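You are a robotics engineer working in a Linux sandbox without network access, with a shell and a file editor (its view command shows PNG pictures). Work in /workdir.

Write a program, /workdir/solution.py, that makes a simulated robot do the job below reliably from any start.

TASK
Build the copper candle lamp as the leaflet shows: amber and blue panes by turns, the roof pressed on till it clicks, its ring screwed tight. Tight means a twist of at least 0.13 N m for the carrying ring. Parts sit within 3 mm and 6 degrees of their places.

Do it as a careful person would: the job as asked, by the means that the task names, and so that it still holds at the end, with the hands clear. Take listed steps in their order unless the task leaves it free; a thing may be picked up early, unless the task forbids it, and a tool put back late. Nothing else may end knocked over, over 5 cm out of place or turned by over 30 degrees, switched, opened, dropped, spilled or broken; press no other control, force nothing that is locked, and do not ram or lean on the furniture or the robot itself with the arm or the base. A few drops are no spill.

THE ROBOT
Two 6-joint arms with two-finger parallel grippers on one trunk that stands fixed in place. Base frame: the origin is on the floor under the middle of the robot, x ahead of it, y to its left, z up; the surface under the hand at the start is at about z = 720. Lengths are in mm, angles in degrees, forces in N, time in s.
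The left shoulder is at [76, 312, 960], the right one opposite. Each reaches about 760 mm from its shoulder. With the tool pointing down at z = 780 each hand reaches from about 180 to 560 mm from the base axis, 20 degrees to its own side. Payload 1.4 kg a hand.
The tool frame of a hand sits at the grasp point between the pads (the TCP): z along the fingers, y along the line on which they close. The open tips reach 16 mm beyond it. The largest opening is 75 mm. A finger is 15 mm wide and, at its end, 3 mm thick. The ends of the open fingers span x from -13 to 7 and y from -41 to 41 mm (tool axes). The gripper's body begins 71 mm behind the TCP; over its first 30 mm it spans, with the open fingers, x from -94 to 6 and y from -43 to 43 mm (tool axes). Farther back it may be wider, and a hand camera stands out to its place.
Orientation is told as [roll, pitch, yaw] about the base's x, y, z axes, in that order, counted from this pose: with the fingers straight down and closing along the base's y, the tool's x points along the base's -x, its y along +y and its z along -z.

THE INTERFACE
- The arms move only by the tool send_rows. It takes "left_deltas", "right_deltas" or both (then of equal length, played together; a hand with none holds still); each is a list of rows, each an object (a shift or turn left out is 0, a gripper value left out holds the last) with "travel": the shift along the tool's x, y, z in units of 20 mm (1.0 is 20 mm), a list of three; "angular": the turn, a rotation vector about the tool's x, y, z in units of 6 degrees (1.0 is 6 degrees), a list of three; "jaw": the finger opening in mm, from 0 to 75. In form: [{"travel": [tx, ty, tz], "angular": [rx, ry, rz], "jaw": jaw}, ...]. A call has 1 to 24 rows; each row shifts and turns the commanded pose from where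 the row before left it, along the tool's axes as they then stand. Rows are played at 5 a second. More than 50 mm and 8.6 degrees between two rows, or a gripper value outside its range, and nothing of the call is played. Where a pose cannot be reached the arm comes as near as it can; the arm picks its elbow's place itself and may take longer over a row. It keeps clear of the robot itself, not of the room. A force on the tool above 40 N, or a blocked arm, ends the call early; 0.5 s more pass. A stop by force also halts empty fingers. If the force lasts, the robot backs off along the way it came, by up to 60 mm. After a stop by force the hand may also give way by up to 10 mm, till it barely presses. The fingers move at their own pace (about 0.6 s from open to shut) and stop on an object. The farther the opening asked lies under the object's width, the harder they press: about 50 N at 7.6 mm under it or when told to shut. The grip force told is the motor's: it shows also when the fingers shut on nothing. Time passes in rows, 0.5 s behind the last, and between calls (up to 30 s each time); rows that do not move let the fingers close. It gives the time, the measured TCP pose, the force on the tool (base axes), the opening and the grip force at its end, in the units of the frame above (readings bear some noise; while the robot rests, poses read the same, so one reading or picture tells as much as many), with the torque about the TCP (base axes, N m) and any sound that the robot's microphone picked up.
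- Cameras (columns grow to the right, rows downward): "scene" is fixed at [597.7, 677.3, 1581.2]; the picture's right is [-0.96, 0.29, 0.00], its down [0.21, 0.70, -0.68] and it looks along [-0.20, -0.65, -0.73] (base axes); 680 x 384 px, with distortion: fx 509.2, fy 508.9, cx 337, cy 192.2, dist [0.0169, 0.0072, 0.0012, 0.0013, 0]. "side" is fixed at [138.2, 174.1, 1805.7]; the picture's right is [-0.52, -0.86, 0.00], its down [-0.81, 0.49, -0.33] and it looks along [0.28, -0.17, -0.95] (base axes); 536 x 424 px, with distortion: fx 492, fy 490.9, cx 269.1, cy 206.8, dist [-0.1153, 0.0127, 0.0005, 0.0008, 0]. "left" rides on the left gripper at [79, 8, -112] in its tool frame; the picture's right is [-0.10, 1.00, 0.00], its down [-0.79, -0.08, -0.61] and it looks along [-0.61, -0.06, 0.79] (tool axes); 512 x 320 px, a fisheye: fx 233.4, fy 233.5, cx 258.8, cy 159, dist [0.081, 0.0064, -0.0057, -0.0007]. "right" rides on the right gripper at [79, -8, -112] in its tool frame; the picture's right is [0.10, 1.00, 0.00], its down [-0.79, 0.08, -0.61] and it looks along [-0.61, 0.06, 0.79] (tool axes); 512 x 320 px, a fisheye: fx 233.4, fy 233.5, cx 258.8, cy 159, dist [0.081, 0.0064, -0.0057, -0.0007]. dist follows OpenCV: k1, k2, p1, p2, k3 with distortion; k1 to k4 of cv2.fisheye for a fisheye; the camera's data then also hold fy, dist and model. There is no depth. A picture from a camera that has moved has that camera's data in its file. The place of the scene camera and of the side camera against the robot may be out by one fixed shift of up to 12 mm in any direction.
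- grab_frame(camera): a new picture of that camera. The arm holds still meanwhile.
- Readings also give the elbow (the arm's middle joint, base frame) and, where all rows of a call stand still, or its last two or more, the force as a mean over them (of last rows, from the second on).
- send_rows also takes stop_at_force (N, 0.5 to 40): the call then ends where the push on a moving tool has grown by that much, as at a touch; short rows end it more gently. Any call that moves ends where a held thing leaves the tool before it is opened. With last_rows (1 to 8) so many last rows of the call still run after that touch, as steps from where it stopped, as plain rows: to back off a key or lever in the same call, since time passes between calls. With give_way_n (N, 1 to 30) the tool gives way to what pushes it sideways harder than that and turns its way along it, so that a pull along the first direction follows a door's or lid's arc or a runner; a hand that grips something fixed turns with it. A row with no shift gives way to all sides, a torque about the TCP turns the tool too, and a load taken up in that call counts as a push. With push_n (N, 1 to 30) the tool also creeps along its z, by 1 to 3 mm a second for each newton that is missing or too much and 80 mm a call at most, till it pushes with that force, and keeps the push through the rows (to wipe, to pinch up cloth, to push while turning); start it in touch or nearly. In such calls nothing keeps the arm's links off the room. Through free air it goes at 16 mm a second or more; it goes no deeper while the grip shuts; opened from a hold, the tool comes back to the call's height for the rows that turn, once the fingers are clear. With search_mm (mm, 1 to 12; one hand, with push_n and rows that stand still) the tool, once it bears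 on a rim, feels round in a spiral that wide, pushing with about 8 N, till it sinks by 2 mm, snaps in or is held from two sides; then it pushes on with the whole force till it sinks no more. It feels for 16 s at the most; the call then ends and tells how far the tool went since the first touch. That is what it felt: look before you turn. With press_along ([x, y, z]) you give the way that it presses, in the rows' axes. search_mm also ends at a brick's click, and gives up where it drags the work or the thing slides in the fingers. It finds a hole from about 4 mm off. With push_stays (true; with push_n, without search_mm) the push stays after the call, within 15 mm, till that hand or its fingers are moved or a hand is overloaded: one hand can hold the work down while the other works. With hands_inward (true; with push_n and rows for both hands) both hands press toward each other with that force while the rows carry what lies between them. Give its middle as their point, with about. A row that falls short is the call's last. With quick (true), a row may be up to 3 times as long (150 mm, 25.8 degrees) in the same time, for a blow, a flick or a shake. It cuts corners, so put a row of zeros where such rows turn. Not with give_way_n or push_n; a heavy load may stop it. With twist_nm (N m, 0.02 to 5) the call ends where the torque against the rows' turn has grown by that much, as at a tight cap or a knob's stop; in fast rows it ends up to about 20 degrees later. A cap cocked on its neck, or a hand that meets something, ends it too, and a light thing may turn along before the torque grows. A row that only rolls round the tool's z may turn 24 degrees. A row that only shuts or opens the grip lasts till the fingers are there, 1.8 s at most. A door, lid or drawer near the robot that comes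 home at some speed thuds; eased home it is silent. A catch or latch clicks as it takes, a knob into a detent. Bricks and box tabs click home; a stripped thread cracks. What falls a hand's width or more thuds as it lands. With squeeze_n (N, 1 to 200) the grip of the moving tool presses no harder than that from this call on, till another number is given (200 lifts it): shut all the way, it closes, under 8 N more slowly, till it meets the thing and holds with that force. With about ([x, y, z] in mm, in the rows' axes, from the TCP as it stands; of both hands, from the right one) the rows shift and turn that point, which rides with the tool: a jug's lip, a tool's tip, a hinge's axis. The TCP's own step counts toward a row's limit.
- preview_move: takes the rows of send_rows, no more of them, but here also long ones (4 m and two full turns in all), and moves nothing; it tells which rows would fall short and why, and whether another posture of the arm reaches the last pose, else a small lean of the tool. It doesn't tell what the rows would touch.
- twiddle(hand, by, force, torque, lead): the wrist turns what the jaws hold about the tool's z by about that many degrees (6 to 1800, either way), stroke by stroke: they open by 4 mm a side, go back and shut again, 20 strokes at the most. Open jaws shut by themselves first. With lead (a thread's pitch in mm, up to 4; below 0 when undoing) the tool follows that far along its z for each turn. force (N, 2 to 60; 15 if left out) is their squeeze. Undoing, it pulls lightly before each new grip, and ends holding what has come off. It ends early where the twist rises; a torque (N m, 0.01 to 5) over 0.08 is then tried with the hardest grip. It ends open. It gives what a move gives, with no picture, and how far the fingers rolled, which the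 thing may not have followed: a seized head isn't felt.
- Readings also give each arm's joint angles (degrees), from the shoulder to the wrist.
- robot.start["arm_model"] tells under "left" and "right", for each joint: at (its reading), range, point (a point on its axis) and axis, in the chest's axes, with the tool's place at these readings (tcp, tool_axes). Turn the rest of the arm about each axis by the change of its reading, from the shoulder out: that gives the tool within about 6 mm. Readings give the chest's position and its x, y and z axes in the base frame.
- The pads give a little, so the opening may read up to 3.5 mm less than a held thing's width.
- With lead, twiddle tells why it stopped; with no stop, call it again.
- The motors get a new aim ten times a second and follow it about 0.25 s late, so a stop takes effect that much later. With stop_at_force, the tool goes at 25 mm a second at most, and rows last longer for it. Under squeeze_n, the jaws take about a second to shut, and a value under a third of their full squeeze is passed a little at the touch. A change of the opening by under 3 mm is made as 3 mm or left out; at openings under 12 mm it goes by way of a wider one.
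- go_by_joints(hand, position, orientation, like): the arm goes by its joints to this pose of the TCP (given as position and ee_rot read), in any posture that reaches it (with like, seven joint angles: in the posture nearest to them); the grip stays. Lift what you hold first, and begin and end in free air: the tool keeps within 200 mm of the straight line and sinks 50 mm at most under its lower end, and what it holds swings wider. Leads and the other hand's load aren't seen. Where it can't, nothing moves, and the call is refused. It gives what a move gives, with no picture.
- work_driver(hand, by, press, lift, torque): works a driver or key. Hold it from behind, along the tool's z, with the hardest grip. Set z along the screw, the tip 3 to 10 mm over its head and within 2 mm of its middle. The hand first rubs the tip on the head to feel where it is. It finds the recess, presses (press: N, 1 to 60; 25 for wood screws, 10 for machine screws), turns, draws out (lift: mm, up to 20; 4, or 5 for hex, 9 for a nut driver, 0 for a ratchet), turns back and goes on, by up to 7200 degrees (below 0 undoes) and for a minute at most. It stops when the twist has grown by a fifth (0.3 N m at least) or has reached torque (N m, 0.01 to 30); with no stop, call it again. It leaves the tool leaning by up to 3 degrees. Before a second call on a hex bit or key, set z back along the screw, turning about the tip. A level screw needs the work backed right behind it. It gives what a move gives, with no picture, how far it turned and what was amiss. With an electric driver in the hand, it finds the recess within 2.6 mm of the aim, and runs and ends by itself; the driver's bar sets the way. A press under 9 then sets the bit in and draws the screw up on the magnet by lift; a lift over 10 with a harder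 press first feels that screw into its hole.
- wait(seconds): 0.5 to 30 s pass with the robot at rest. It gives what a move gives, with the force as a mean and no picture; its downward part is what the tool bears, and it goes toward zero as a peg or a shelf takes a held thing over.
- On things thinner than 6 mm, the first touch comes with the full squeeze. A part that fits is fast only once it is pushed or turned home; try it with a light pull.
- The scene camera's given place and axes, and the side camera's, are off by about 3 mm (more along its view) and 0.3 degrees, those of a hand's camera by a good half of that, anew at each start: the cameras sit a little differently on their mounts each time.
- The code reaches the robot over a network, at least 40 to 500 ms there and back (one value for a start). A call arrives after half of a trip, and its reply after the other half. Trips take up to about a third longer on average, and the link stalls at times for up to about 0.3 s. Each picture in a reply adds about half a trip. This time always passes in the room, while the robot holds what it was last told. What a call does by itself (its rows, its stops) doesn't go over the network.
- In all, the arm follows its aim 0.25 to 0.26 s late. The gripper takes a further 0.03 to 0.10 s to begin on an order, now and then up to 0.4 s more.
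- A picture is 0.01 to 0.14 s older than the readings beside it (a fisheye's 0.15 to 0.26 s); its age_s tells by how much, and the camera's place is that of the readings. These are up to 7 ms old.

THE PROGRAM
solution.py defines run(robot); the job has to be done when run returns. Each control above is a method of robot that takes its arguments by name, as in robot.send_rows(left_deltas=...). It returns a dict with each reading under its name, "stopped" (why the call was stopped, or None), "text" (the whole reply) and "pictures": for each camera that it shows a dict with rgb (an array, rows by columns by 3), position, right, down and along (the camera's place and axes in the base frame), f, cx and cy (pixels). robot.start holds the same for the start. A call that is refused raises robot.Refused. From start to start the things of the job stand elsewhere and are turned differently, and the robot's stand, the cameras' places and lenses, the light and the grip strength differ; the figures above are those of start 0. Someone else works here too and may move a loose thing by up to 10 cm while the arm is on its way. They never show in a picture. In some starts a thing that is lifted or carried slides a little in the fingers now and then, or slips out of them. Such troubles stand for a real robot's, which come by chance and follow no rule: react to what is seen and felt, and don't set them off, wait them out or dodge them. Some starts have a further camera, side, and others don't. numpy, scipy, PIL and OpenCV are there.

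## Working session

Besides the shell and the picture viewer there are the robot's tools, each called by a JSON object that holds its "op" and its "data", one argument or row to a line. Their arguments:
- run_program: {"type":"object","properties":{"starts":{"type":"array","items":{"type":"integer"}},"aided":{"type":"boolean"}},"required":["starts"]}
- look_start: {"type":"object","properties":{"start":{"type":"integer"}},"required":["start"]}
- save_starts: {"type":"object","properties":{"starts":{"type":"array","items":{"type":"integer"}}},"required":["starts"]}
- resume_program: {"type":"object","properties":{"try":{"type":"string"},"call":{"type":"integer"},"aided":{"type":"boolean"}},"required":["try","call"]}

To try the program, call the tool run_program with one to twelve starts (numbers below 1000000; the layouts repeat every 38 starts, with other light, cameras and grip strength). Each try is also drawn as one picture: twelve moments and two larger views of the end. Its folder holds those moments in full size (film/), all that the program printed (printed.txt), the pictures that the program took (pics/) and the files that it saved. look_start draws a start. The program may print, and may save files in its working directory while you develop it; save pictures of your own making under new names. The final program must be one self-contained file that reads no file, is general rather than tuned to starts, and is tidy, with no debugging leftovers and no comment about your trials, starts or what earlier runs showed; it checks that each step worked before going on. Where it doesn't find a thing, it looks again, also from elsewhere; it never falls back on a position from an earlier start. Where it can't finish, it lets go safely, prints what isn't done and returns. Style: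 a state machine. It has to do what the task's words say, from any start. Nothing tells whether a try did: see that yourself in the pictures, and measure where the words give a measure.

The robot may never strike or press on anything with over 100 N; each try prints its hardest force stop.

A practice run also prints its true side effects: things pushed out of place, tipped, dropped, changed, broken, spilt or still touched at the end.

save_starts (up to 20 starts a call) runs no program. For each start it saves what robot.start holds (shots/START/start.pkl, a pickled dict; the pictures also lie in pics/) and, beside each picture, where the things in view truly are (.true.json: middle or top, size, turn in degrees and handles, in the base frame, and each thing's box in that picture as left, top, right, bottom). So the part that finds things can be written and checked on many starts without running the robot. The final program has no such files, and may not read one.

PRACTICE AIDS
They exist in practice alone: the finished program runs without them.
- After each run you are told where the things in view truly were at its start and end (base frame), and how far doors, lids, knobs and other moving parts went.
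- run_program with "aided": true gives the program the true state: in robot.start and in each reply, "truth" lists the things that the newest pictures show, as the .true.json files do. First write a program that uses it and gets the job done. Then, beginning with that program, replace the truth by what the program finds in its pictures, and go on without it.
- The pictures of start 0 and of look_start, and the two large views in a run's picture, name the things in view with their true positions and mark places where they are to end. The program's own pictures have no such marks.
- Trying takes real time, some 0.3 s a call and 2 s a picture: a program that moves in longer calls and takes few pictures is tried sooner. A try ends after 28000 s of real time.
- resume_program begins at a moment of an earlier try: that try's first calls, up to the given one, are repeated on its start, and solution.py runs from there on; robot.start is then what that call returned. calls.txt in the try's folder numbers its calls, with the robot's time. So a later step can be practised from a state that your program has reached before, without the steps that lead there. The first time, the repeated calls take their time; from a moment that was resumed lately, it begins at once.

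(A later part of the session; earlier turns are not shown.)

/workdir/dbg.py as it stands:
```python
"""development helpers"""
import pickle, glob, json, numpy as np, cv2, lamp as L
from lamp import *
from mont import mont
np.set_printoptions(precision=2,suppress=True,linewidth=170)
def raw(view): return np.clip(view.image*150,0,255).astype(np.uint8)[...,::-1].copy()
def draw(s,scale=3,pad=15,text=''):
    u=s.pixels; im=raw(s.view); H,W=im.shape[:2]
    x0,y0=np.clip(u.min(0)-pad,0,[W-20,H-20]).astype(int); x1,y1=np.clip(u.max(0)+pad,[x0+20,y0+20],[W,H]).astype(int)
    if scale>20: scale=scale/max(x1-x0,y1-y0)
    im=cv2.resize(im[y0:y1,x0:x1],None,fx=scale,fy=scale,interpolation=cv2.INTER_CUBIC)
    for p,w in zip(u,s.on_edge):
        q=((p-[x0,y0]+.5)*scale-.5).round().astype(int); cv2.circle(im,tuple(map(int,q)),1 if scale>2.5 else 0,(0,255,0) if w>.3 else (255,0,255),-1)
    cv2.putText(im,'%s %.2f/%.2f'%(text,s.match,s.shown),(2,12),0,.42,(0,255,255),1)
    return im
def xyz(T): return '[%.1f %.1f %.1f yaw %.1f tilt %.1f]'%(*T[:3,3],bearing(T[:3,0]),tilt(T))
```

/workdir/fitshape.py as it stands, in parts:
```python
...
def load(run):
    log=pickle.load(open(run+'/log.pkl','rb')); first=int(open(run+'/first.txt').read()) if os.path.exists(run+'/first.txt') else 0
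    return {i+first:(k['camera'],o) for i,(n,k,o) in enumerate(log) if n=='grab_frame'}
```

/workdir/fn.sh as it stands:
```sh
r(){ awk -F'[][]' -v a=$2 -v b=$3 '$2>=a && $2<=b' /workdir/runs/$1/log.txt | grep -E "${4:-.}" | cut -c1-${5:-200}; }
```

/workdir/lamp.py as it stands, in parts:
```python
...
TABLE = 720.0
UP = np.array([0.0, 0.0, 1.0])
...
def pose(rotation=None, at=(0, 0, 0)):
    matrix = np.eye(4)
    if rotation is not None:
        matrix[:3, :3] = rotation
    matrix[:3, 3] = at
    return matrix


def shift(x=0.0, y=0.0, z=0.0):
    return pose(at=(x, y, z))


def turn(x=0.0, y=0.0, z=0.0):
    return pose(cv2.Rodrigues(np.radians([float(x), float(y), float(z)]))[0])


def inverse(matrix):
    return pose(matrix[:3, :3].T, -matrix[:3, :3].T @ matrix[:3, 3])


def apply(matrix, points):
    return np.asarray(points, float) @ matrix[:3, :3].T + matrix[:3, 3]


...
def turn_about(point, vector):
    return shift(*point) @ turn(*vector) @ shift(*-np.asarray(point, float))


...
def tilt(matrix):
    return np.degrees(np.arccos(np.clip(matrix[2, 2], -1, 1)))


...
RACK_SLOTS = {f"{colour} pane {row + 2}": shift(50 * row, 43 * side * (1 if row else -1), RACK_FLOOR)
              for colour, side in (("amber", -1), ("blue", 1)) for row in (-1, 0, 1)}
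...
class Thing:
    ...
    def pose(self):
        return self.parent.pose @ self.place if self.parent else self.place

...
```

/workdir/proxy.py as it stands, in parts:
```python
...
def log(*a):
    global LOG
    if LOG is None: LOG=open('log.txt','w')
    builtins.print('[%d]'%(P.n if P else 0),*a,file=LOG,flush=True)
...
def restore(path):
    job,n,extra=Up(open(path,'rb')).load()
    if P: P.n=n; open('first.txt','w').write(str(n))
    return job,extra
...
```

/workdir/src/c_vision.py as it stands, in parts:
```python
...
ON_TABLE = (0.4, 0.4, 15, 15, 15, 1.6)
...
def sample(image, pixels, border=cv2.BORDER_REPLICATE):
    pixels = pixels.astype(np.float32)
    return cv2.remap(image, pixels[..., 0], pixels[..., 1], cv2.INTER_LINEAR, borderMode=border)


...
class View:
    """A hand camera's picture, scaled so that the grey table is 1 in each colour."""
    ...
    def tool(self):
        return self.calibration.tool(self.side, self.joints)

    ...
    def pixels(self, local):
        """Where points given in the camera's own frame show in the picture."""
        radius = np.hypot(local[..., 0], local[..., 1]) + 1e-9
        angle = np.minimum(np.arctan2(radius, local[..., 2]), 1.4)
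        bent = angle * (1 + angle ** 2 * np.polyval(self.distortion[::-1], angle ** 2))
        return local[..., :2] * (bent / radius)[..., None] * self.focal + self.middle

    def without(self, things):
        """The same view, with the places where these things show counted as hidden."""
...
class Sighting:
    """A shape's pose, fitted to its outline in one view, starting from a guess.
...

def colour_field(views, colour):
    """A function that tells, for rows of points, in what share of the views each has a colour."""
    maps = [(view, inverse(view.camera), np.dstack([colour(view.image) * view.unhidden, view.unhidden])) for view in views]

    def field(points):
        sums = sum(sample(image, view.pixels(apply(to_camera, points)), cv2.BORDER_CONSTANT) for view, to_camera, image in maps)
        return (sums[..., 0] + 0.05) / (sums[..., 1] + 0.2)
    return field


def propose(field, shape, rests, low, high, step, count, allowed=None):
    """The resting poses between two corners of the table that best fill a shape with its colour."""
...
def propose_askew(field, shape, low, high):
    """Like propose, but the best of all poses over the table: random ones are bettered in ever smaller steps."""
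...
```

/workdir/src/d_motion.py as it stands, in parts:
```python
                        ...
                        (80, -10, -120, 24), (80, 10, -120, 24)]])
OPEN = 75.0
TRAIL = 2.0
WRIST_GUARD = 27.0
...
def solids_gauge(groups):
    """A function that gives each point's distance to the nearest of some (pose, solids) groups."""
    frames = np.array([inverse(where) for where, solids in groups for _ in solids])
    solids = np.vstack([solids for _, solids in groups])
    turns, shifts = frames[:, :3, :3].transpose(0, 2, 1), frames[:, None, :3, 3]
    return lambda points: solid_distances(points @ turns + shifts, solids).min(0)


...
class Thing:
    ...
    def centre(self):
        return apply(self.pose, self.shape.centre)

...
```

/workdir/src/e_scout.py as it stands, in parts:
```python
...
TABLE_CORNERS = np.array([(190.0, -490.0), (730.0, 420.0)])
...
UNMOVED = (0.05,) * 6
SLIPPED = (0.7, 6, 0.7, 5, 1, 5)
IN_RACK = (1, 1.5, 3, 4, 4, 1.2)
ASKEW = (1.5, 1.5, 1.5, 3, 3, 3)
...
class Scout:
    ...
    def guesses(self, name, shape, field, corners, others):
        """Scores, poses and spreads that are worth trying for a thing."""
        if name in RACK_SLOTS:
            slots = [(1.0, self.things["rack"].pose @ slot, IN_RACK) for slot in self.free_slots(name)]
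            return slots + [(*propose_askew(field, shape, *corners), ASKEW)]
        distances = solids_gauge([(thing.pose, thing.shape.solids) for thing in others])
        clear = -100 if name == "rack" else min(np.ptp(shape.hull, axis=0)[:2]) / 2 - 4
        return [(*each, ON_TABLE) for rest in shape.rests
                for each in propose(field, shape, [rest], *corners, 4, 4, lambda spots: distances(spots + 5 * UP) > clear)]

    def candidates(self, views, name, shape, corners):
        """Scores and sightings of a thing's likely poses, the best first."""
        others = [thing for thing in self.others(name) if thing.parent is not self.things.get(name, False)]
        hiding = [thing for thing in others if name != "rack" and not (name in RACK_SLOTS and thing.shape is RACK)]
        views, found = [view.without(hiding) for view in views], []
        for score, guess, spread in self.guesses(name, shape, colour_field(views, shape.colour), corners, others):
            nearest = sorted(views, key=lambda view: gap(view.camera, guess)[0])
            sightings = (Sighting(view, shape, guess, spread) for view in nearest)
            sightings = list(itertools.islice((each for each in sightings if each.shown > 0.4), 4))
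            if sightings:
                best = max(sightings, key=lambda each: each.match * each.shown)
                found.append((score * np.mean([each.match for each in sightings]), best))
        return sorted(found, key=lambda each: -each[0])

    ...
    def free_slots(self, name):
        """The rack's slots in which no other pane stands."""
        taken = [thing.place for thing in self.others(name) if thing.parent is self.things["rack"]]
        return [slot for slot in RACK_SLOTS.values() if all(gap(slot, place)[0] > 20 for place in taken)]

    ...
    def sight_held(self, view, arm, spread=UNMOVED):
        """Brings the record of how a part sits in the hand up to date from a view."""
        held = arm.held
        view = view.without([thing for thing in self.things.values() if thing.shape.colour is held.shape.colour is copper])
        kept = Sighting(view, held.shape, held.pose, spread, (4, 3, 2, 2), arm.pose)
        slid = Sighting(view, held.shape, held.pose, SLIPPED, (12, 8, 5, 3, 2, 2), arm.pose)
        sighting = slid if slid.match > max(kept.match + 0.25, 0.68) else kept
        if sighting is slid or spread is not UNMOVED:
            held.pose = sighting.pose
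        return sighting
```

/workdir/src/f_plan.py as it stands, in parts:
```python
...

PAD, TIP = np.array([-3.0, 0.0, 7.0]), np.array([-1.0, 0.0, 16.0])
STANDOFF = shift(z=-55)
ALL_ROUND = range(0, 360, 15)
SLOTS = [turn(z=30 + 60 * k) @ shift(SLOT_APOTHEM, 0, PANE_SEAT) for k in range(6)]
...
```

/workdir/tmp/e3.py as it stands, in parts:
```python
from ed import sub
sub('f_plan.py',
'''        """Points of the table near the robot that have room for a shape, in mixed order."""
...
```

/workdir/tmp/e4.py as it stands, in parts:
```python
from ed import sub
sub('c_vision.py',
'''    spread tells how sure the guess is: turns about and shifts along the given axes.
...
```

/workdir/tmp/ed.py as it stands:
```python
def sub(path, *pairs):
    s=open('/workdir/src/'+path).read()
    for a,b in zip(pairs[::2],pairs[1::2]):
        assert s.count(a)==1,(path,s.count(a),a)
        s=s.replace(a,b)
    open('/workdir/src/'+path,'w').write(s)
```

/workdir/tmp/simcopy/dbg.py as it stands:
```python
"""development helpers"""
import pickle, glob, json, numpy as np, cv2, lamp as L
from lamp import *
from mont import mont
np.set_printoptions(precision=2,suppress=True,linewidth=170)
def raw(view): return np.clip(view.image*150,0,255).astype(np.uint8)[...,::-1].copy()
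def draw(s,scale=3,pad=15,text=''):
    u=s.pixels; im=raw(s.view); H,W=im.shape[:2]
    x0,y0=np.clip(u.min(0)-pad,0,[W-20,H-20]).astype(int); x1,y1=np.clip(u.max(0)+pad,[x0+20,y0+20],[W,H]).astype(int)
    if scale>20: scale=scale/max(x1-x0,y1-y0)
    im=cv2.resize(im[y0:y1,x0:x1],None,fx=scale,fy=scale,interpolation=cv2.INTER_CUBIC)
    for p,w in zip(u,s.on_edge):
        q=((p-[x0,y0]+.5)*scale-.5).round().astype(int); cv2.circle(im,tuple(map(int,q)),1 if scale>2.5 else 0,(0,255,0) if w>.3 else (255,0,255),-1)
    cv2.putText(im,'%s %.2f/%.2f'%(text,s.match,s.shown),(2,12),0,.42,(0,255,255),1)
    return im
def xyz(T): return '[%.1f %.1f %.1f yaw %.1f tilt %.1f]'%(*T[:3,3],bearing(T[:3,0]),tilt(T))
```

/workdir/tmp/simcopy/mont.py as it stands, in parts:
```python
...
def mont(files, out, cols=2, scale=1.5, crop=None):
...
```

```bash
cd /workdir && . ./fn.sh; r 035_start41 205 243 . 190; echo; r 035_start55 198 244 . 190
```

```text
[206] STATE choose ['amber pane 2'] amber pane 1 left 0.50 meet=False spot=None t=310
[206] STATE pick ['amber pane 2'] amber pane 2 left 0.50 meet=False spot=None t=310
[207]   jaws left 66 -> 66.5 N 0.0
[209]   see amber pane 2 0.81/1.00 [419.8 219.6 730.9 yaw 148.1 tilt 3.1] 
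[211]   see amber pane 2 0.88/0.71 [417.7 219.6 730.2 yaw 148.1 tilt 2.1] 
[213]   see amber pane 2 0.81/0.67 [417.7 219.8 729.1 yaw 148.2 tilt 2.2] 
[214]   jaws left 0 -> 52.4 N 15.6
[216]   see held amber pane 2 0.74/0.83 ('grip', array([ 3.7, -0.3, 46.8]), 'tilt 1.8') 
[216] STATE put_in ['amber pane 2'] amber pane 2 left 0.50 meet=False spot=None t=322
[218]   see held amber pane 2 0.84/0.82 ('grip', array([ 9.1, -1.1, 40.2]), 'tilt 0.3') 
[218]   see frame 0.80/0.48 [392.4 57.2 720.2 yaw 58.4 tilt 0.3] [396.0, 48.0, 780.0] y116.0 t0
[218]   rel [-53.4 30.1 142.0 yaw 149.4 tilt 0.5] F [-2.0, 3.0, -1.6] lag [-0.9 -0.5  2.4] true [-50. -24.] z134.0 t2 ft0
[220]   see held amber pane 2 0.67/0.82 ('grip', array([ 9.1, -1.1, 40.2]), 'tilt 0.6') 
[220]   see frame 0.80/0.50 [391.3 56.7 719.5 yaw 58.3 tilt 0.2] [396.0, 48.0, 780.0] y116.0 t0
[220]   rel [-47.1 26.3 128.1 yaw 150.5 tilt 0.5] F [2.0, -1.0, 10.8] lag [-0.8 -1.1  6.6] true [-43. -20.] z120.0 t2 ft0
[222]   see held amber pane 2 0.81/0.80 ('grip', array([19.1, -1.3, 24.4]), 'tilt 6.1') 
[222]   see frame 0.83/0.49 [387.6 53.2 718.0 yaw 57.9 tilt 0.4] [396.0, 48.0, 780.0] y116.0 t0
[222]   rel [-48.2 26.8 132.5 yaw 150.4 tilt 5.7] F [3.0, 0.6, 18.8] lag [ 8.8  1.9 12.2] true [-36. -17.] z120.0 t12 ft0
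[225]   see held amber pane 2 0.83/0.80 ('grip', array([18. , -0.7, 28.1]), 'tilt 6.0') 
[225]   see frame 0.80/0.51 [393.4 58.3 721.4 yaw 58.6 tilt 0.2] [396.0, 48.0, 780.0] y116.0 t0
[225]   rel [-57.7 35.2 116.0 yaw 149.2 tilt 5.9] F [0.5, -3.0, -0.6] lag [-3.9 -0.3  1.1] true [-49. -21.] z107.0 t11 ft0
[227]   see held amber pane 2 0.80/0.80 ('grip', array([21.6, -1.1, 25.2]), 'tilt 5.8') 
[227]   see frame 0.75/0.41 [393.3 58.5 721.6 yaw 58.7 tilt 0.1] [396.0, 48.0, 780.0] y116.0 t0
[227]   rel [-58.2 34.1 121.0 yaw 149.7 tilt 5.7] F [1.7, -3.1, 0.8] lag [-5.5 -0.9 -0.4] true [-47. -21.] z111.0 t13 ft0
[229]   see held amber pane 2 0.75/0.82 ('grip', array([25.2, -1.6, 22.7]), 'tilt 6.4') 
[229]   see frame 0.73/0.37 [392.9 58.3 722.2 yaw 58.8 tilt 0.1] [396.0, 48.0, 780.0] y116.0 t0
[229]   rel [-57.7 33.1 123.3 yaw 149.2 tilt 6.4] F [1.7, -3.3, 0.5] lag [-6.7 -1.2 -0.3] true [-45. -20.] z114.0 t15 ft0
[231]   see held amber pane 2 0.72/0.84 ('grip', array([30. , -2.1, 19. ]), 'tilt 4.6') 
[231]   see frame 0.68/0.34 [392.9 58.4 722.1 yaw 58.6 tilt 0.2] [396.0, 48.0, 780.0] y116.0 t0
[231]   rel [-58.1 33.1 124.1 yaw 149.6 tilt 4.4] F [0.8, -3.6, 0.2] lag [-7.1 -1.5 -0.8] true [-44. -20.] z115.0 t16 ft0
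[233]   see held amber pane 2 0.72/0.84 ('grip', array([34.2, -2.4, 15. ]), 'tilt 4.7') 
[233]   see frame 0.62/0.31 [395.4 58.8 721.0 yaw 57.6 tilt 0.1] [396.0, 48.0, 780.0] y116.0 t0
[233]   rel [-59.2 32.7 126.1 yaw 150.9 tilt 4.7] F [0.9, -2.6, 0.7] lag [-6.6 -2.  -0.9] true [-41. -18.] z117.0 t20 ft0
[235]   see held amber pane 2 0.31/0.85 ('grip', array([34.2, -2.3, 15. ]), 'tilt 1.9') 
[235]   see frame 0.62/0.30 [395.5 58.8 721.5 yaw 57.6 tilt 0.1] [396.0, 48.0, 780.0] y116.0 t0
[235]   rel [-52.2 29.0 122.9 yaw 150.7 tilt 1.8] F [0.3, -2.7, 0.3] lag [-7.3 -2.5 -1.8] true [-39. -17.] z118.0 t23 ft0
[237]   see held amber pane 2 0.08/0.85 ('grip', array([34.2, -2.4, 15. ]), 'tilt 1.2') 
[237]   see frame 0.61/0.30 [394.0 58.4 721.0 yaw 57.1 tilt 0.0] [396.0, 48.0, 780.0] y116.0 t0
[237]   rel [-48.9 24.2 114.3 yaw 151.1 tilt 1.2] F [-0.4, -0.6, 1.4] lag [-4.4 -2.6  0.6] true [-38. -18.] z112.0 t28 ft0
[240]   jaws left 62 -> 62.3 N 0.1
[242] Setback: the amber pane 2 is not where it was
[242] STATE recover ['amber pane 2'] amber pane 2 left 0.50 meet=False spot=None t=351

[199] STATE choose ['amber pane 1'] amber pane 2 left 0.41 meet=False spot=None t=370
[199] STATE pick ['amber pane 1'] amber pane 3 left 0.41 meet=False spot=None t=370
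[200]   jaws left 66 -> 66.6 N 0.0
[202]   see amber pane 3 0.64/0.83 [463.4 318.4 729.2 yaw -166.0 tilt 0.9] 
[204]   see amber pane 3 0.65/0.84 [464.0 319.7 728.7 yaw -165.8 tilt 0.7] 
[206]   see amber pane 3 0.63/0.85 [463.9 319.3 728.6 yaw -166.1 tilt 0.6] 
[207]   jaws left 0 -> 52.5 N 15.0
[209]   see held amber pane 3 0.96/0.87 ('grip', array([20.4,  0.2, 41.4]), 'tilt 0.9') 
[209] STATE put_in ['amber pane 1'] amber pane 3 left 0.41 meet=False spot=None t=383
[211]   see held amber pane 3 0.39/0.88 ('grip', array([20.4,  0.1, 41.4]), 'tilt 0.5') 
[211]   see frame 0.75/0.37 [430.0 54.9 720.1 yaw 56.3 tilt 0.1] [430.0, 54.0, 780.0] y117.0 t0
[211]   rel [45.3 27.2 135.4 yaw 30.3 tilt 0.6] F [0.1, 0.1, 0.6] lag [-0.9  1.5  0.8] true [ 0. 51.] z131.0 t1 ft0
[213]   see held amber pane 3 0.16/0.86 ('grip', array([20.4,  0.2, 41.4]), 'tilt 0.3') 
[213]   see frame 0.80/0.38 [430.0 55.3 720.0 yaw 56.0 tilt 0.2] [430.0, 54.0, 780.0] y117.0 t0
[213]   rel [46.0 29.2 123.6 yaw 30.1 tilt 0.3] F [-0.5, 0.0, 3.1] lag [-1.8  0.9  2.9] true [-1. 54.] z120.0 t1 ft0
[215]   see held amber pane 3 0.04/0.87 ('grip', array([20.4,  0.2, 41.4]), 'tilt 0.3') 
[215]   see frame 0.79/0.38 [430.2 55.2 719.6 yaw 56.1 tilt 0.3] [430.0, 54.0, 780.0] y117.0 t0
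[215]   rel [45.2 28.7 123.6 yaw 30.2 tilt 0.1] F [-2.6, 0.8, 3.2] lag [-2.9  0.7  3.1] true [-1. 53.] z120.0 t1 ft0
[217]   see held amber pane 3 0.04/0.87 ('grip', array([20.4,  0.2, 41.4]), 'tilt 0.5') 
[217]   see frame 0.82/0.38 [430.2 55.4 719.4 yaw 56.1 tilt 0.2] [430.0, 54.0, 780.0] y117.0 t0
[217]   rel [44.6 28.0 123.5 yaw 30.2 tilt 0.3] F [-2.7, 1.0, 2.9] lag [-4.   0.2  3.4] true [ 0. 53.] z120.0 t1 ft0
[219]   see held amber pane 3 0.03/0.87 ('grip', array([20.4,  0.2, 41.4]), 'tilt 1.0') 
[219]   see frame 0.77/0.38 [430.5 55.5 719.5 yaw 56.1 tilt 0.2] [430.0, 54.0, 780.0] y117.0 t0
[219]   rel [44.4 28.0 123.3 yaw 30.3 tilt 0.9] F [0.3, 0.7, 7.1] lag [-4.3  0.2  3.8] true [ 0. 53.] z119.0 t1 ft0
[221]   see held amber pane 3 0.00/0.88 ('grip', array([20.4,  0.2, 41.4]), 'tilt 0.8') 
[221]   see frame 0.79/0.37 [430.4 55.5 719.3 yaw 56.0 tilt 0.2] [430.0, 54.0, 780.0] y117.0 t0
[221]   rel [43.3 27.2 123.5 yaw 30.2 tilt 0.7] F [2.0, 1.0, 8.0] lag [-5.5 -1.3  4.3] true [ 0. 52.] z119.0 t1 ft0
[223]   see held amber pane 3 0.02/0.88 ('grip', array([20.4,  0.2, 41.4]), 'tilt 1.0') 
[223]   see frame 0.79/0.37 [430.4 55.8 719.1 yaw 56.1 tilt 0.2] [430.0, 54.0, 780.0] y117.0 t0
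[223]   rel [42.0 26.1 123.5 yaw 29.9 tilt 0.9] F [3.0, 0.3, 9.0] lag [-6.4 -3.2  4.5] true [ 0. 52.] z119.0 t1 ft0
[225]   see held amber pane 3 0.13/0.88 ('grip', array([20.4,  0.2, 41.4]), 'tilt 3.6') 
[225]   see frame 0.77/0.36 [432.1 59.5 717.7 yaw 56.7 tilt 0.0] [430.0, 54.0, 780.0] y117.0 t0
[225]   rel [29.6 15.6 120.8 yaw 29.2 tilt 3.6] F [-1.1, -1.0, 12.3] lag [ -4.3 -11.3  11.8] true [ 0. 46.] z118.0 t8 ft0
[228]   see held amber pane 3 0.03/0.88 ('grip', array([20.4,  0.2, 41.4]), 'tilt 0.8') 
[228]   see frame 0.84/0.40 [430.8 55.4 720.7 yaw 56.2 tilt 0.1] [430.0, 54.0, 780.0] y117.0 t0
[228]   rel [51.6 28.0 118.1 yaw 29.9 tilt 0.9] F [4.2, -1.0, 0.7] lag [-2.7 -1.2 -0.8] true [ 2. 62.] z115.0 t5 ft0
[230]   see held amber pane 3 0.04/0.89 ('grip', array([20.4,  0.2, 41.4]), 'tilt 0.7') 
[230]   see frame 0.82/0.40 [430.6 55.0 720.5 yaw 56.1 tilt 0.2] [430.0, 54.0, 780.0] y117.0 t0
[230]   rel [51.7 26.9 120.6 yaw 30.1 tilt 0.8] F [-0.9, -0.2, -1.5] lag [-1.2  0.8 -1.6] true [ 3. 61.] z117.0 t5 ft0
[232]   see held amber pane 3 0.02/0.89 ('grip', array([20.4,  0.2, 41.4]), 'tilt 0.5') 
[232]   see frame 0.83/0.39 [430.1 54.8 720.7 yaw 56.1 tilt 0.2] [430.0, 54.0, 780.0] y117.0 t0
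[232]   rel [49.9 25.9 121.5 yaw 30.1 tilt 0.7] F [1.7, 0.3, -1.6] lag [-0.6  1.3 -1.9] true [ 2. 59.] z118.0 t5 ft0
[234]   see held amber pane 3 0.02/0.88 ('grip', array([20.4,  0.2, 41.4]), 'tilt 0.4') 
[234]   see frame 0.84/0.38 [429.9 54.9 720.4 yaw 56.4 tilt 0.2] [430.0, 54.0, 780.0] y117.0 t0
[234]   rel [48.1 25.5 123.5 yaw 29.6 tilt 0.6] F [-1.9, 0.7, -1.2] lag [-0.   1.2 -1.1] true [ 2. 58.] z120.0 t5 ft0
[236]   see held amber pane 3 0.01/0.88 ('grip', array([20.4,  0.2, 41.4]), 'tilt 0.1') 
[236]   see frame 0.81/0.38 [430.0 54.9 720.3 yaw 56.3 tilt 0.2] [430.0, 54.0, 780.0] y117.0 t0
[236]   rel [46.7 26.3 124.2 yaw 29.7 tilt 0.1] F [-0.3, -0.4, -0.7] lag [0.1 0.8 0.1] true [ 0. 57.] z121.0 t5 ft0
[238]   see held amber pane 3 0.02/0.88 ('grip', array([20.4,  0.2, 41.4]), 'tilt 0.6') 
[238]   see frame 0.81/0.40 [430.3 54.6 720.1 yaw 56.4 tilt 0.2] [430.0, 54.0, 780.0] y117.0 t0
[238]   rel [46.3 28.7 111.9 yaw 29.9 tilt 0.4] F [-1.2, -0.3, -0.3] lag [-1.2  1.3  0.1] true [-2. 57.] z108.0 t5 ft0
[241]   jaws left 62 -> 62.5 N 0.0
[243] Setback: the amber pane 3 is not where it was
[243] STATE recover ['amber pane 1'] amber pane 3 left 0.41 meet=False spot=None t=420
```

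```bash
cd /workdir && cat > t60.py <<'EOF'
"""replay of in-hand tracking of panes with the new rule"""
from proxy import *
import sys
SL=(0.3,3,0.3,0.2,0.2,0.6)
def track(v,sh,T,tool):
    pad=tool@shift(*PAD)
    kept=Sighting(v,sh,T,UNMOVED,(4,3,2,2),pad)
    if kept.match>0.85: return kept,T,False
    gs=[shift(z=-dn)@pad@turn(y=sw)@inverse(pad)@T for dn in (-3,0,3,6) for sw in (0,-7,7,-14,14)]
    s=max((Sighting(v,sh,g,SL,(8,5,3,2,2),pad) for g in gs),key=lambda s:s.support)
    if s.match>max(kept.match+0.15,0.55): return s,s.pose,True
    return kept,T,False
for d in sorted(glob.glob('runs/'+sys.argv[1])):
    lg=pickle.load(open(d+'/log.pkl','rb')); out=[]; n=0
    for f in sorted(glob.glob(d+'/snap_put_in*.pkl'),key=lambda f:int(f.split('put_in')[1][:-4])):
        job,_=restore(f); k=int(f.split('put_in')[1][:-4]); arm=job.holding
        if arm.held.shape not in PANE.values(): continue
        row=[]; place=arm.held.place; sh=arm.held.shape
        for i in range(k+1,min(len(lg),k+45)):
            nm,kw,o=lg[i]
            if nm=='send_rows' and any('jaw' in r for r in kw.get(arm.side+'_deltas',[])): break
            if nm!='grab_frame' or kw['camera']!=arm.side: continue
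            v=View(arm.side,o['pictures'][arm.side],job.calibration)
            s,T,ch=track(v,sh,v.tool@place,v.tool); 
            new=inverse(v.tool)@T; d0=inverse(arm.held.place)@new; place=new
            tr=[t for t in o.get('truth',[]) if t['name']==arm.held_name.rsplit(' ',1)[0]]
            tr=max(tr,key=lambda t:t['centre'][2]) if tr else None
            row.append('%.2f'%s.match+('(z%.0f t%.0f|%s)'%(T[2,3]-720-(tr['foot_top_z'][0]-720 if tr else 0),tilt(T),tr['tilt'] if tr else '') if ch else ''))
        out.append('  %d %s %s'%(k,arm.held_name[0]+arm.held_name[-1],' '.join(row[:14])))
    print(d[5:]); print('\n'.join(out),flush=True)
EOF
time python3 t60.py '035*'
```

```text
035_start41
  134 a3 0.95 0.94 0.92(z-0 t7|7) 0.95 0.95 0.93 0.96(z3 t3|3) 0.95(z3 t3|2) 0.95 0.88 0.92 0.91 0.91 0.94
  189 a1 0.68 0.64 0.77(z0 t1|0) 0.77 0.75 0.63
  216 a2 0.77(z2 t2|2) 0.75 0.03 0.02 0.01 0.58(z1 t13|15) 0.85(z5 t16|16) 0.85(z5 t20|20) 0.87(z6 t24|23) 0.83(z7 t30|28)
035_start53
  130 a2 0.88 0.96 0.91 0.93 0.92 0.93 0.85
  161 a3 0.70 0.83(z2 t1|1) 0.76 0.79 0.74 0.79 0.78 0.73
  192 a1 0.54 0.52 0.49 0.39
  217 b3 0.93 0.95 0.92 0.88
  240 b2 0.94 0.93 0.92 0.93 0.91 0.92 0.92 0.92(z0 t5|4) 0.94 0.91 0.93 0.88
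  282 b1 0.96 0.94 0.92 0.91 0.93 0.91 0.93 0.88
035_start55
  180 a2 0.90(z1 t1|0) 0.95 0.95 0.95 0.93 0.92 0.86
  209 a3 0.69(z1 t0|1) 0.62 0.65(z-0 t1|1) 0.63 0.63 0.53 0.63(z0 t2|1) 0.33 0.61(z2 t5|5) 0.58 0.60 0.64 0.64 0.56
035_start56
  118 a2 0.96 0.95 0.95 0.90 0.93 0.90 0.88
  149 a3 0.90 0.94 0.92 0.88 0.90(z-0 t1|0) 0.90 0.94 0.92 0.93 0.93 0.87
  189 a1 0.79 0.80 0.81 0.80 0.72
  215 b1 0.94 0.96 0.95 0.92 0.89
  240 b3 0.71 0.77 0.77 0.77 0.73
  267 b2 0.75 0.67 0.70 0.68 0.74 0.68
035_start57
  126 a2 0.93 0.91 0.90 0.88 0.88 0.91 0.80
  155 a3 0.89 0.87 0.85 0.88 0.87 0.76
  185 a1 0.85 0.83 0.78 0.69
  212 b3 0.89(z2 t2|1) 0.95 0.91 0.95(z-1 t6|4) 0.93 0.93 0.93 0.95 0.93 0.90
  255 b1 0.93 0.94 0.95 0.95 0.95
  280 b2 0.76 0.76 0.77 0.71
035_start59
  116 a1 0.92 0.93 0.94 0.92 0.88
  141 a2 0.56 0.50 0.59 0.55 0.54
  166 a3 0.78 0.75 0.71
  187 b1 0.95 0.94 0.92 0.91 0.90
  212 b3 0.92 0.95 0.93 0.94 0.89
  240 b2 0.84 0.91 0.86 0.82
real	0m15.405s
user	0m12.896s
sys	0m0.931s
```

```bash
cd /workdir && cat > t61.py <<'EOF'
from proxy import *
d='runs/035_start41'; lg=pickle.load(open(d+'/log.pkl','rb'))
job,_=restore(d+'/snap_put_in216.pkl'); arm=job.holding; sh=arm.held.shape; ims=[]
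print(arm.held.place.round(2))
for i in (218,220,222,225,227,229,231):
    o=lg[i][2]; v=View(arm.side,o['pictures'][arm.side],job.calibration); T=v.tool@arm.held.place; pad=v.tool@shift(*PAD)
    tr=max([t for t in o['truth'] if t['name']=='amber pane'],key=lambda t:t['centre'][2])
    row=[]
    for SL in ((0.3,3,0.3,0.2,0.2,0.6),(0.5,3,0.5,0.5,0.3,0.8),(0.7,3,0.7,1,0.3,1)):
        gs=[shift(z=-dn)@pad@turn(y=sw)@inverse(pad)@T for dn in (-3,0,3,6) for sw in (0,-7,7,-14,14,-21,21)]
        s=max((Sighting(v,sh,g,SL,(8,5,3,2,2),pad) for g in gs),key=lambda s:s.support)
        row.append('%.2f z%.1f t%.1f pad%s'%(s.match,s.pose[2,3]-tr['foot_top_z'][0],tilt(s.pose),apply(inverse(s.pose),pad[:3,3]).round(1)))
        if SL[0]==0.3: ims.append(draw(s,300,text=str(i)))
    print(i,tr['tilt'],' | '.join(row))
mont(ims,'tmp/m.png',7,1)
EOF
python3 t61.py
```

```text
[[ 0.99  0.   -0.15 11.03]
 [ 0.   -1.   -0.01 -0.04]
 [-0.15  0.01 -0.99 95.2 ]
 [ 0.    0.    0.    1.  ]]
218 2 0.77 z2.0 t2.1 pad[-0.6 -0.5 89.8] | 0.79 z1.4 t2.3 pad[ 0.  -0.5 90.5] | 0.81 z0.9 t2.5 pad[ 0.6 -0.4 90.9]
220 2 0.75 z1.5 t2.6 pad[-0.6 -0.5 89.5] | 0.74 z1.4 t2.7 pad[-0.5 -0.6 89.6] | 0.74 z1.3 t2.7 pad[-0.5 -0.6 89.6]
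222 12 0.38 z-4.3 t11.0 pad[-0.9 -0.3 86.4] | 0.50 z-3.7 t11.1 pad[-1.  -0.2 85.9] | 0.79 z-1.1 t13.0 pad[ 0.2 -0.4 83.7]
225 11 0.47 z-0.4 t9.0 pad[-1.1 -0.3 86.3] | 0.57 z0.1 t9.4 pad[-0.9 -0.3 85.8] | 0.83 z2.6 t11.3 pad[ 0.2 -0.5 83.6]
227 13 0.50 z0.7 t10.8 pad[-1.3 -0.4 86.2] | 0.55 z0.9 t11.0 pad[-0.9 -0.5 85.9] | 0.82 z3.7 t12.8 pad[-0.1 -0.5 83.5]
229 15 0.56 z2.0 t13.4 pad[-0.9 -0.5 86. ] | 0.57 z2.2 t13.2 pad[-1.2 -0.6 85.9] | 0.81 z4.8 t15.0 pad[-0.3 -0.6 83.7]
231 16 0.61 z2.2 t14.6 pad[-1.  -0.5 86.1] | 0.84 z5.1 t15.8 pad[-1.5 -0.7 83.7] | 0.83 z5.0 t16.6 pad[-0.3 -0.6 83.9]
```

View /workdir/tmp/m.png

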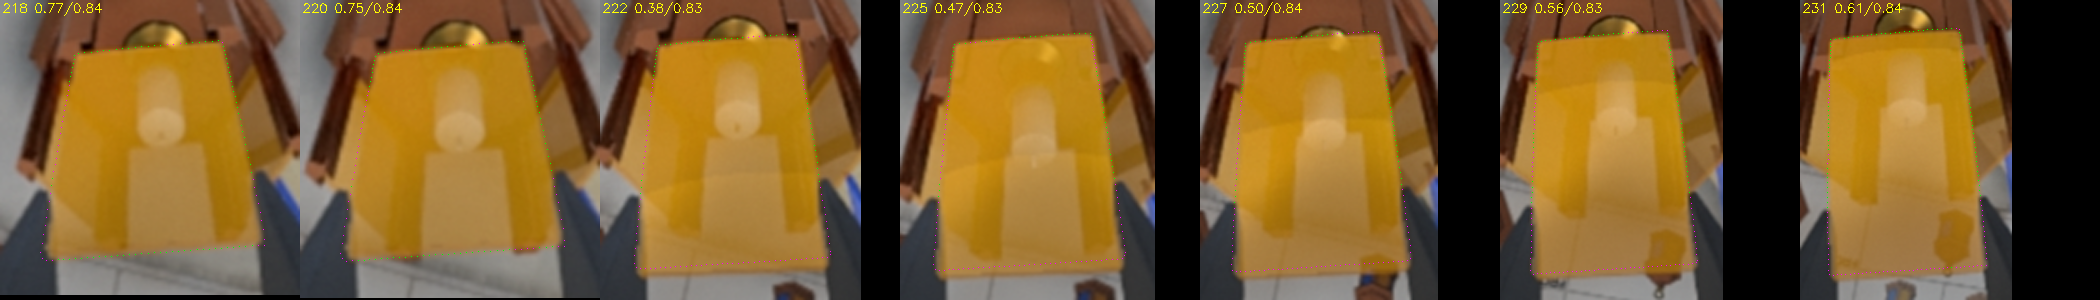

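```bash
cd /workdir && sed -i 's/^SL=.*/SL=(0.6,3,0.6,0.8,0.3,1)/; s/for dn in (-3,0,3,6)/for dn in (-5,0,3,6)/' t60.py && time python3 t60.py '03[15]*' | grep -E "^0|\("
```

```text
031_start11
031_start12
031_start16
  173 a3 0.92(z-3 t1|0) 0.92 0.91 0.94 0.90
  200 b1 0.96(z-0 t1|0) 0.96 0.96 0.96 0.96 0.89
031_start2
031_start20
  234 b2 0.95 0.92 0.96(z-1 t4|3) 0.93 0.93 0.95 0.93 0.90
031_start4
  277 a3 0.96(z2 t1|1) 0.94 0.91
  302 b1 0.87 0.96(z1 t1|0) 0.94 0.91
  352 b3 0.81(z2 t0|1) 0.82 0.81 0.83 0.82 0.81 0.79
031_start5
  198 b1 0.96(z1 t0|0) 0.93 0.92 0.95 0.96 0.94 0.93 0.91
  253 b3 0.71(z2 t1|0) 0.78 0.77 0.75
031_start6
  128 a2 0.94(z1 t1|0) 0.93 0.87
  151 a3 0.91 0.94 0.95(z-0 t1|1) 0.95 0.96 0.95 0.90
  181 b1 0.96(z1 t0|0) 0.95 0.90
  206 b2 0.93(z1 t0|0) 0.96 0.91
  231 b3 0.95(z0 t1|0) 0.94 0.90
031_start7
031_start9
  179 a3 0.70(z2 t0|0) 0.75 0.70 0.71 0.70 0.67
  227 b2 0.77 0.75 0.75 0.72 0.78(z-1 t2|1) 0.79 0.79 0.78 0.74
035_start41
  134 a3 0.95 0.94 0.92(z-0 t7|7) 0.95 0.96 0.91 0.96(z3 t3|3) 0.96(z3 t3|2) 0.95 0.88 0.92 0.90 0.92 0.95
  189 a1 0.68 0.64 0.78(z-0 t1|0) 0.77 0.77 0.66
  216 a2 0.80(z1 t2|2) 0.75 0.79(z-1 t13|12) 0.84(z2 t12|11) 0.82(z3 t14|13) 0.82(z5 t16|15) 0.85(z5 t17|16) 0.86(z5 t21|20) 0.89(z6 t24|23) 0.85(z6 t29|28)
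035_start53
  161 a3 0.70 0.82(z2 t1|1) 0.76 0.80 0.73 0.80 0.76 0.74
  240 b2 0.94 0.93 0.92 0.93 0.91 0.92 0.92 0.92(z0 t5|4) 0.94 0.93 0.93 0.88
035_start55
  180 a2 0.91(z1 t0|0) 0.95 0.95 0.95 0.94 0.92 0.86
  209 a3 0.70(z1 t0|1) 0.63 0.51 0.64(z-1 t1|1) 0.67 0.52 0.63(z0 t2|1) 0.69(z-0 t9|8) 0.65(z2 t6|5) 0.59 0.59 0.66 0.65 0.58
035_start56
  149 a3 0.90 0.94 0.92 0.88 0.90(z-1 t1|0) 0.91 0.95 0.94 0.93 0.93 0.88
035_start57
  212 b3 0.95(z2 t1|1) 0.93 0.91 0.95(z-0 t6|4) 0.95 0.93 0.93 0.96 0.95 0.91
035_start59
real	0m29.704s
user	0m26.166s
sys	0m1.093s
```

```bash
cd /workdir/tmp && cat > e1.py <<'EOF'
from ed import sub
sub('e_scout.py',
'''SLIPPED = (0.7, 6, 0.7, 5, 1, 5)
''','''SLIPPED = (0.6, 3, 0.6, 0.8, 0.3, 1)
''',
'''        """Brings the record of how a part sits in the hand up to date from a view."""
        held = arm.held
        view = view.without([thing for thing in self.things.values() if thing.shape.colour is held.shape.colour is copper])
        kept = Sighting(view, held.shape, held.pose, spread, (4, 3, 2, 2), arm.pose)
        slid = Sighting(view, held.shape, held.pose, SLIPPED, (12, 8, 5, 3, 2, 2), arm.pose)
        sighting = slid if slid.match > max(kept.match + 0.25, 0.68) else kept
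        if sighting is slid or spread is not UNMOVED:
            held.pose = sighting.pose
        return sighting
''','''        """Brings the record of how a part sits in the hand up to date; it may have slid or swung between the pads."""
        held, pads = arm.held, arm.pose @ shift(*PAD)
        view = view.without([thing for thing in self.things.values() if thing.shape.colour is held.shape.colour is copper])
        sighting = kept = Sighting(view, held.shape, held.pose, spread, (4, 3, 2, 2), pads)
        if kept.match < 0.85:
            guesses = [shift(z=-down) @ turn_about(pads[:3, 3], swing * pads[:3, 1]) @ held.pose
                       for down in (-5, 0, 3, 6) for swing in range(-14, 15, 7)]
            slid = max((Sighting(view, held.shape, guess, np.maximum(spread, SLIPPED), (8, 5, 3, 2, 2), pads) for guess in guesses),
                       key=lambda each: each.support)
            sighting = slid if slid.match > max(kept.match + 0.15, 0.55) else kept
        if sighting is not kept or spread is not UNMOVED:
            held.pose = sighting.pose
        return sighting
''',
'''        if name in RACK_SLOTS:
            slots = [(1.0, self.things["rack"].pose @ slot, IN_RACK) for slot in self.free_slots(name)]
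            return slots + [(*propose_askew(field, shape, *corners), ASKEW)]
        distances = solids_gauge([(thing.pose, thing.shape.solids) for thing in others])
        clear = -100 if name == "rack" else min(np.ptp(shape.hull, axis=0)[:2]) / 2 - 4
        return [(*each, ON_TABLE) for rest in shape.rests
                for each in propose(field, shape, [rest], *corners, 4, 4, lambda spots: distances(spots + 5 * UP) > clear)]
''','''        distances = solids_gauge([(thing.pose, thing.shape.solids) for thing in others])
        clear = -100 if name == "rack" else min(np.ptp(shape.hull, axis=0)[:2]) / 2 - 4
        found = [(*each, ON_TABLE) for rest in shape.rests
                 for each in propose(field, shape, [rest], *corners, 4, 4, lambda spots: distances(spots + 5 * UP) > clear)]
        if name in RACK_SLOTS:
            found += [(1.0, self.things["rack"].pose @ slot, IN_RACK) for slot in self.free_slots(name)]
            found += [(*propose_askew(field, shape, *corners), ASKEW)]
        return found
''',
'''        for score, guess, spread in self.guesses(name, shape, colour_field(views, shape.colour), corners, others):
''','''        field = colour_field(views, shape.colour, self.job.room.front if name in RACK_SLOTS else 0)
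        for score, guess, spread in self.guesses(name, shape, field, corners, others):
''')
sub('c_vision.py',
'''def colour_field(views, colour):
    """A function that tells, for rows of points, in what share of the views each has a colour."""
    maps = [(view, inverse(view.camera), np.dstack([colour(view.image) * view.unhidden, view.unhidden])) for view in views]

    def field(points):
        sums = sum(sample(image, view.pixels(apply(to_camera, points)), cv2.BORDER_CONSTANT) for view, to_camera, image in maps)
        return (sums[..., 0] + 0.05) / (sums[..., 1] + 0.2)
    return field
''','''def colour_field(views, colour, front=0):
    """A function that tells, for rows of points, in what share of the views each has a colour.

    What shows against the floor before the table's front does not count.
    """
    maps = [(view, view.camera, np.dstack([colour(view.image) * view.unhidden, view.unhidden])) for view in views]

    def field(points):
        sums = 0
        for view, camera, image in maps:
            eye, rays = camera[:3, 3], points - camera[:3, 3]
            behind = eye[0] + rays[..., :1] * (TABLE - eye[2]) / np.minimum(rays[..., 2:], -1)
            sums = sums + sample(image, view.pixels(rays @ camera[:3, :3]), cv2.BORDER_CONSTANT) * (behind > front)
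        return (sums[..., 0] + 0.05) / (sums[..., 1] + 0.2)
    return field
''')
sub('f_plan.py','''PAD, TIP = np.array([-3.0, 0.0, 7.0]), np.array([-1.0, 0.0, 16.0])
''','')
sub('d_motion.py','''OPEN = 75.0
''','''PAD, TIP = np.array([-3.0, 0.0, 7.0]), np.array([-1.0, 0.0, 16.0])
OPEN = 75.0
''')
EOF
python3 e1.py && cd .. && ./build.sh && cat > t62.py <<'EOF'
from proxy import *
import time
L.print=lambda *a: None
def outline(v,shape,T,c,r=130):
    im=raw(v)
    for p in shape.pieces:
        h=cv2.convexHull(v.pixels(apply(inverse(v.camera)@T,p)).astype(np.float32)); cv2.polylines(im,[np.round(h*8).astype(np.int32)],True,(0,255,0),1,cv2.LINE_AA,3)
    return cv2.getRectSubPix(im,(2*r,2*r),tuple(map(float,v.pixels(apply(inverse(v.camera),c)))))
ims=[]
for d,k,e in (('runs/035_start41',242,298),('runs/035_start55',243,300)):
    lg=pickle.load(open(d+'/log.pkl','rb')); job,_=restore(d+'/snap_recover%d.pkl'%k); name=job.trouble.name; th=job.things[name]
    idx=[i for i in range(k,e) if lg[i][0]=='grab_frame']
    V=[View(lg[i][1]['camera'],lg[i][2]['pictures'][lg[i][1]['camera']],job.calibration) for i in idx]
    tr=[t for i in idx for t in lg[i][2]['truth'] if t['name']=='amber pane' and t['centre'][2]<760 ]
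    print(d,idx,job.room.front,th.centre.round(),tr[-1:] and (tr[-1]['centre'],tr[-1]['tilt'],tr[-1]['yaw']))
    for views,corners in ((V[3:6],th.centre[:2]+[[-130],[130]]),(V[3:10],th.centre[:2]+[[-130],[130]]),(V[10:20],TABLE_CORNERS)):
        t=time.time(); found=job.scout.candidates(views,name,th.shape,corners)
        print(len(views),[(round(float(s),2),round(float(b.match),2),apply(b.pose,th.shape.centre).round().tolist(),round(tilt(b.pose))) for s,b in found[:4]],'%.0fs'%(time.time()-t))
    T=found[0][1].pose; ims+=[outline(v,th.shape,T,np.array(tr[-1]['centre'])) for v in V[3:9]]
mont(ims,'tmp/m.png',6,1)
EOF
python3 t62.py
```

```text
runs/035_start41 [242, 248, 250, 252, 254, 256, 259, 261, 263, 265, 268, 271, 273, 275, 277, 279, 282, 284, 286, 288, 291, 293, 296] 255.0 [346.  34. 790.] ([301.0, -92.0, 721.0], 90, -20.0)
3 [(0.04, 0.15, [240.0, 5.0, 791.0], 127)] 1s
7 [(0.01, 0.15, [234.0, -44.0, 768.0], 30)] 2s
10 [(0.16, 0.34, [293.0, -419.0, 840.0], 163), (0.08, 0.2, [420.0, 218.0, 780.0], 0), (0.08, 0.22, [420.0, 320.0, 781.0], 1), (0.03, 0.09, [509.0, 263.0, 779.0], 0)] 2s
runs/035_start55 [243, 249, 251, 253, 255, 257, 259, 261, 263, 266, 268, 270, 272, 274, 276, 278, 281, 283, 285, 287, 289, 292, 294, 297] 351.0 [434. 108. 789.] ([426.0, 213.0, 721.0], 90, 179.0)
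3 [(0.15, 0.65, [350.0, 31.0, 774.0], 5), (0.13, 0.58, [330.0, 114.0, 722.0], 90), (0.12, 0.12, [458.0, 314.0, 778.0], 1), (0.1, 0.42, [329.0, 3.0, 722.0], 90)] 1s
7 [(0.1, 0.14, [456.0, 312.0, 778.0], 1), (0.08, 0.44, [330.0, 180.0, 722.0], 90), (0.07, 0.52, [332.0, 230.0, 721.0], 90), (0.07, 0.56, [332.0, 214.0, 721.0], 90)] 2s
10 [(0.19, 0.22, [457.0, 316.0, 778.0], 1), (0.02, 0.36, [605.0, 253.0, 721.0], 90)] 2s
```

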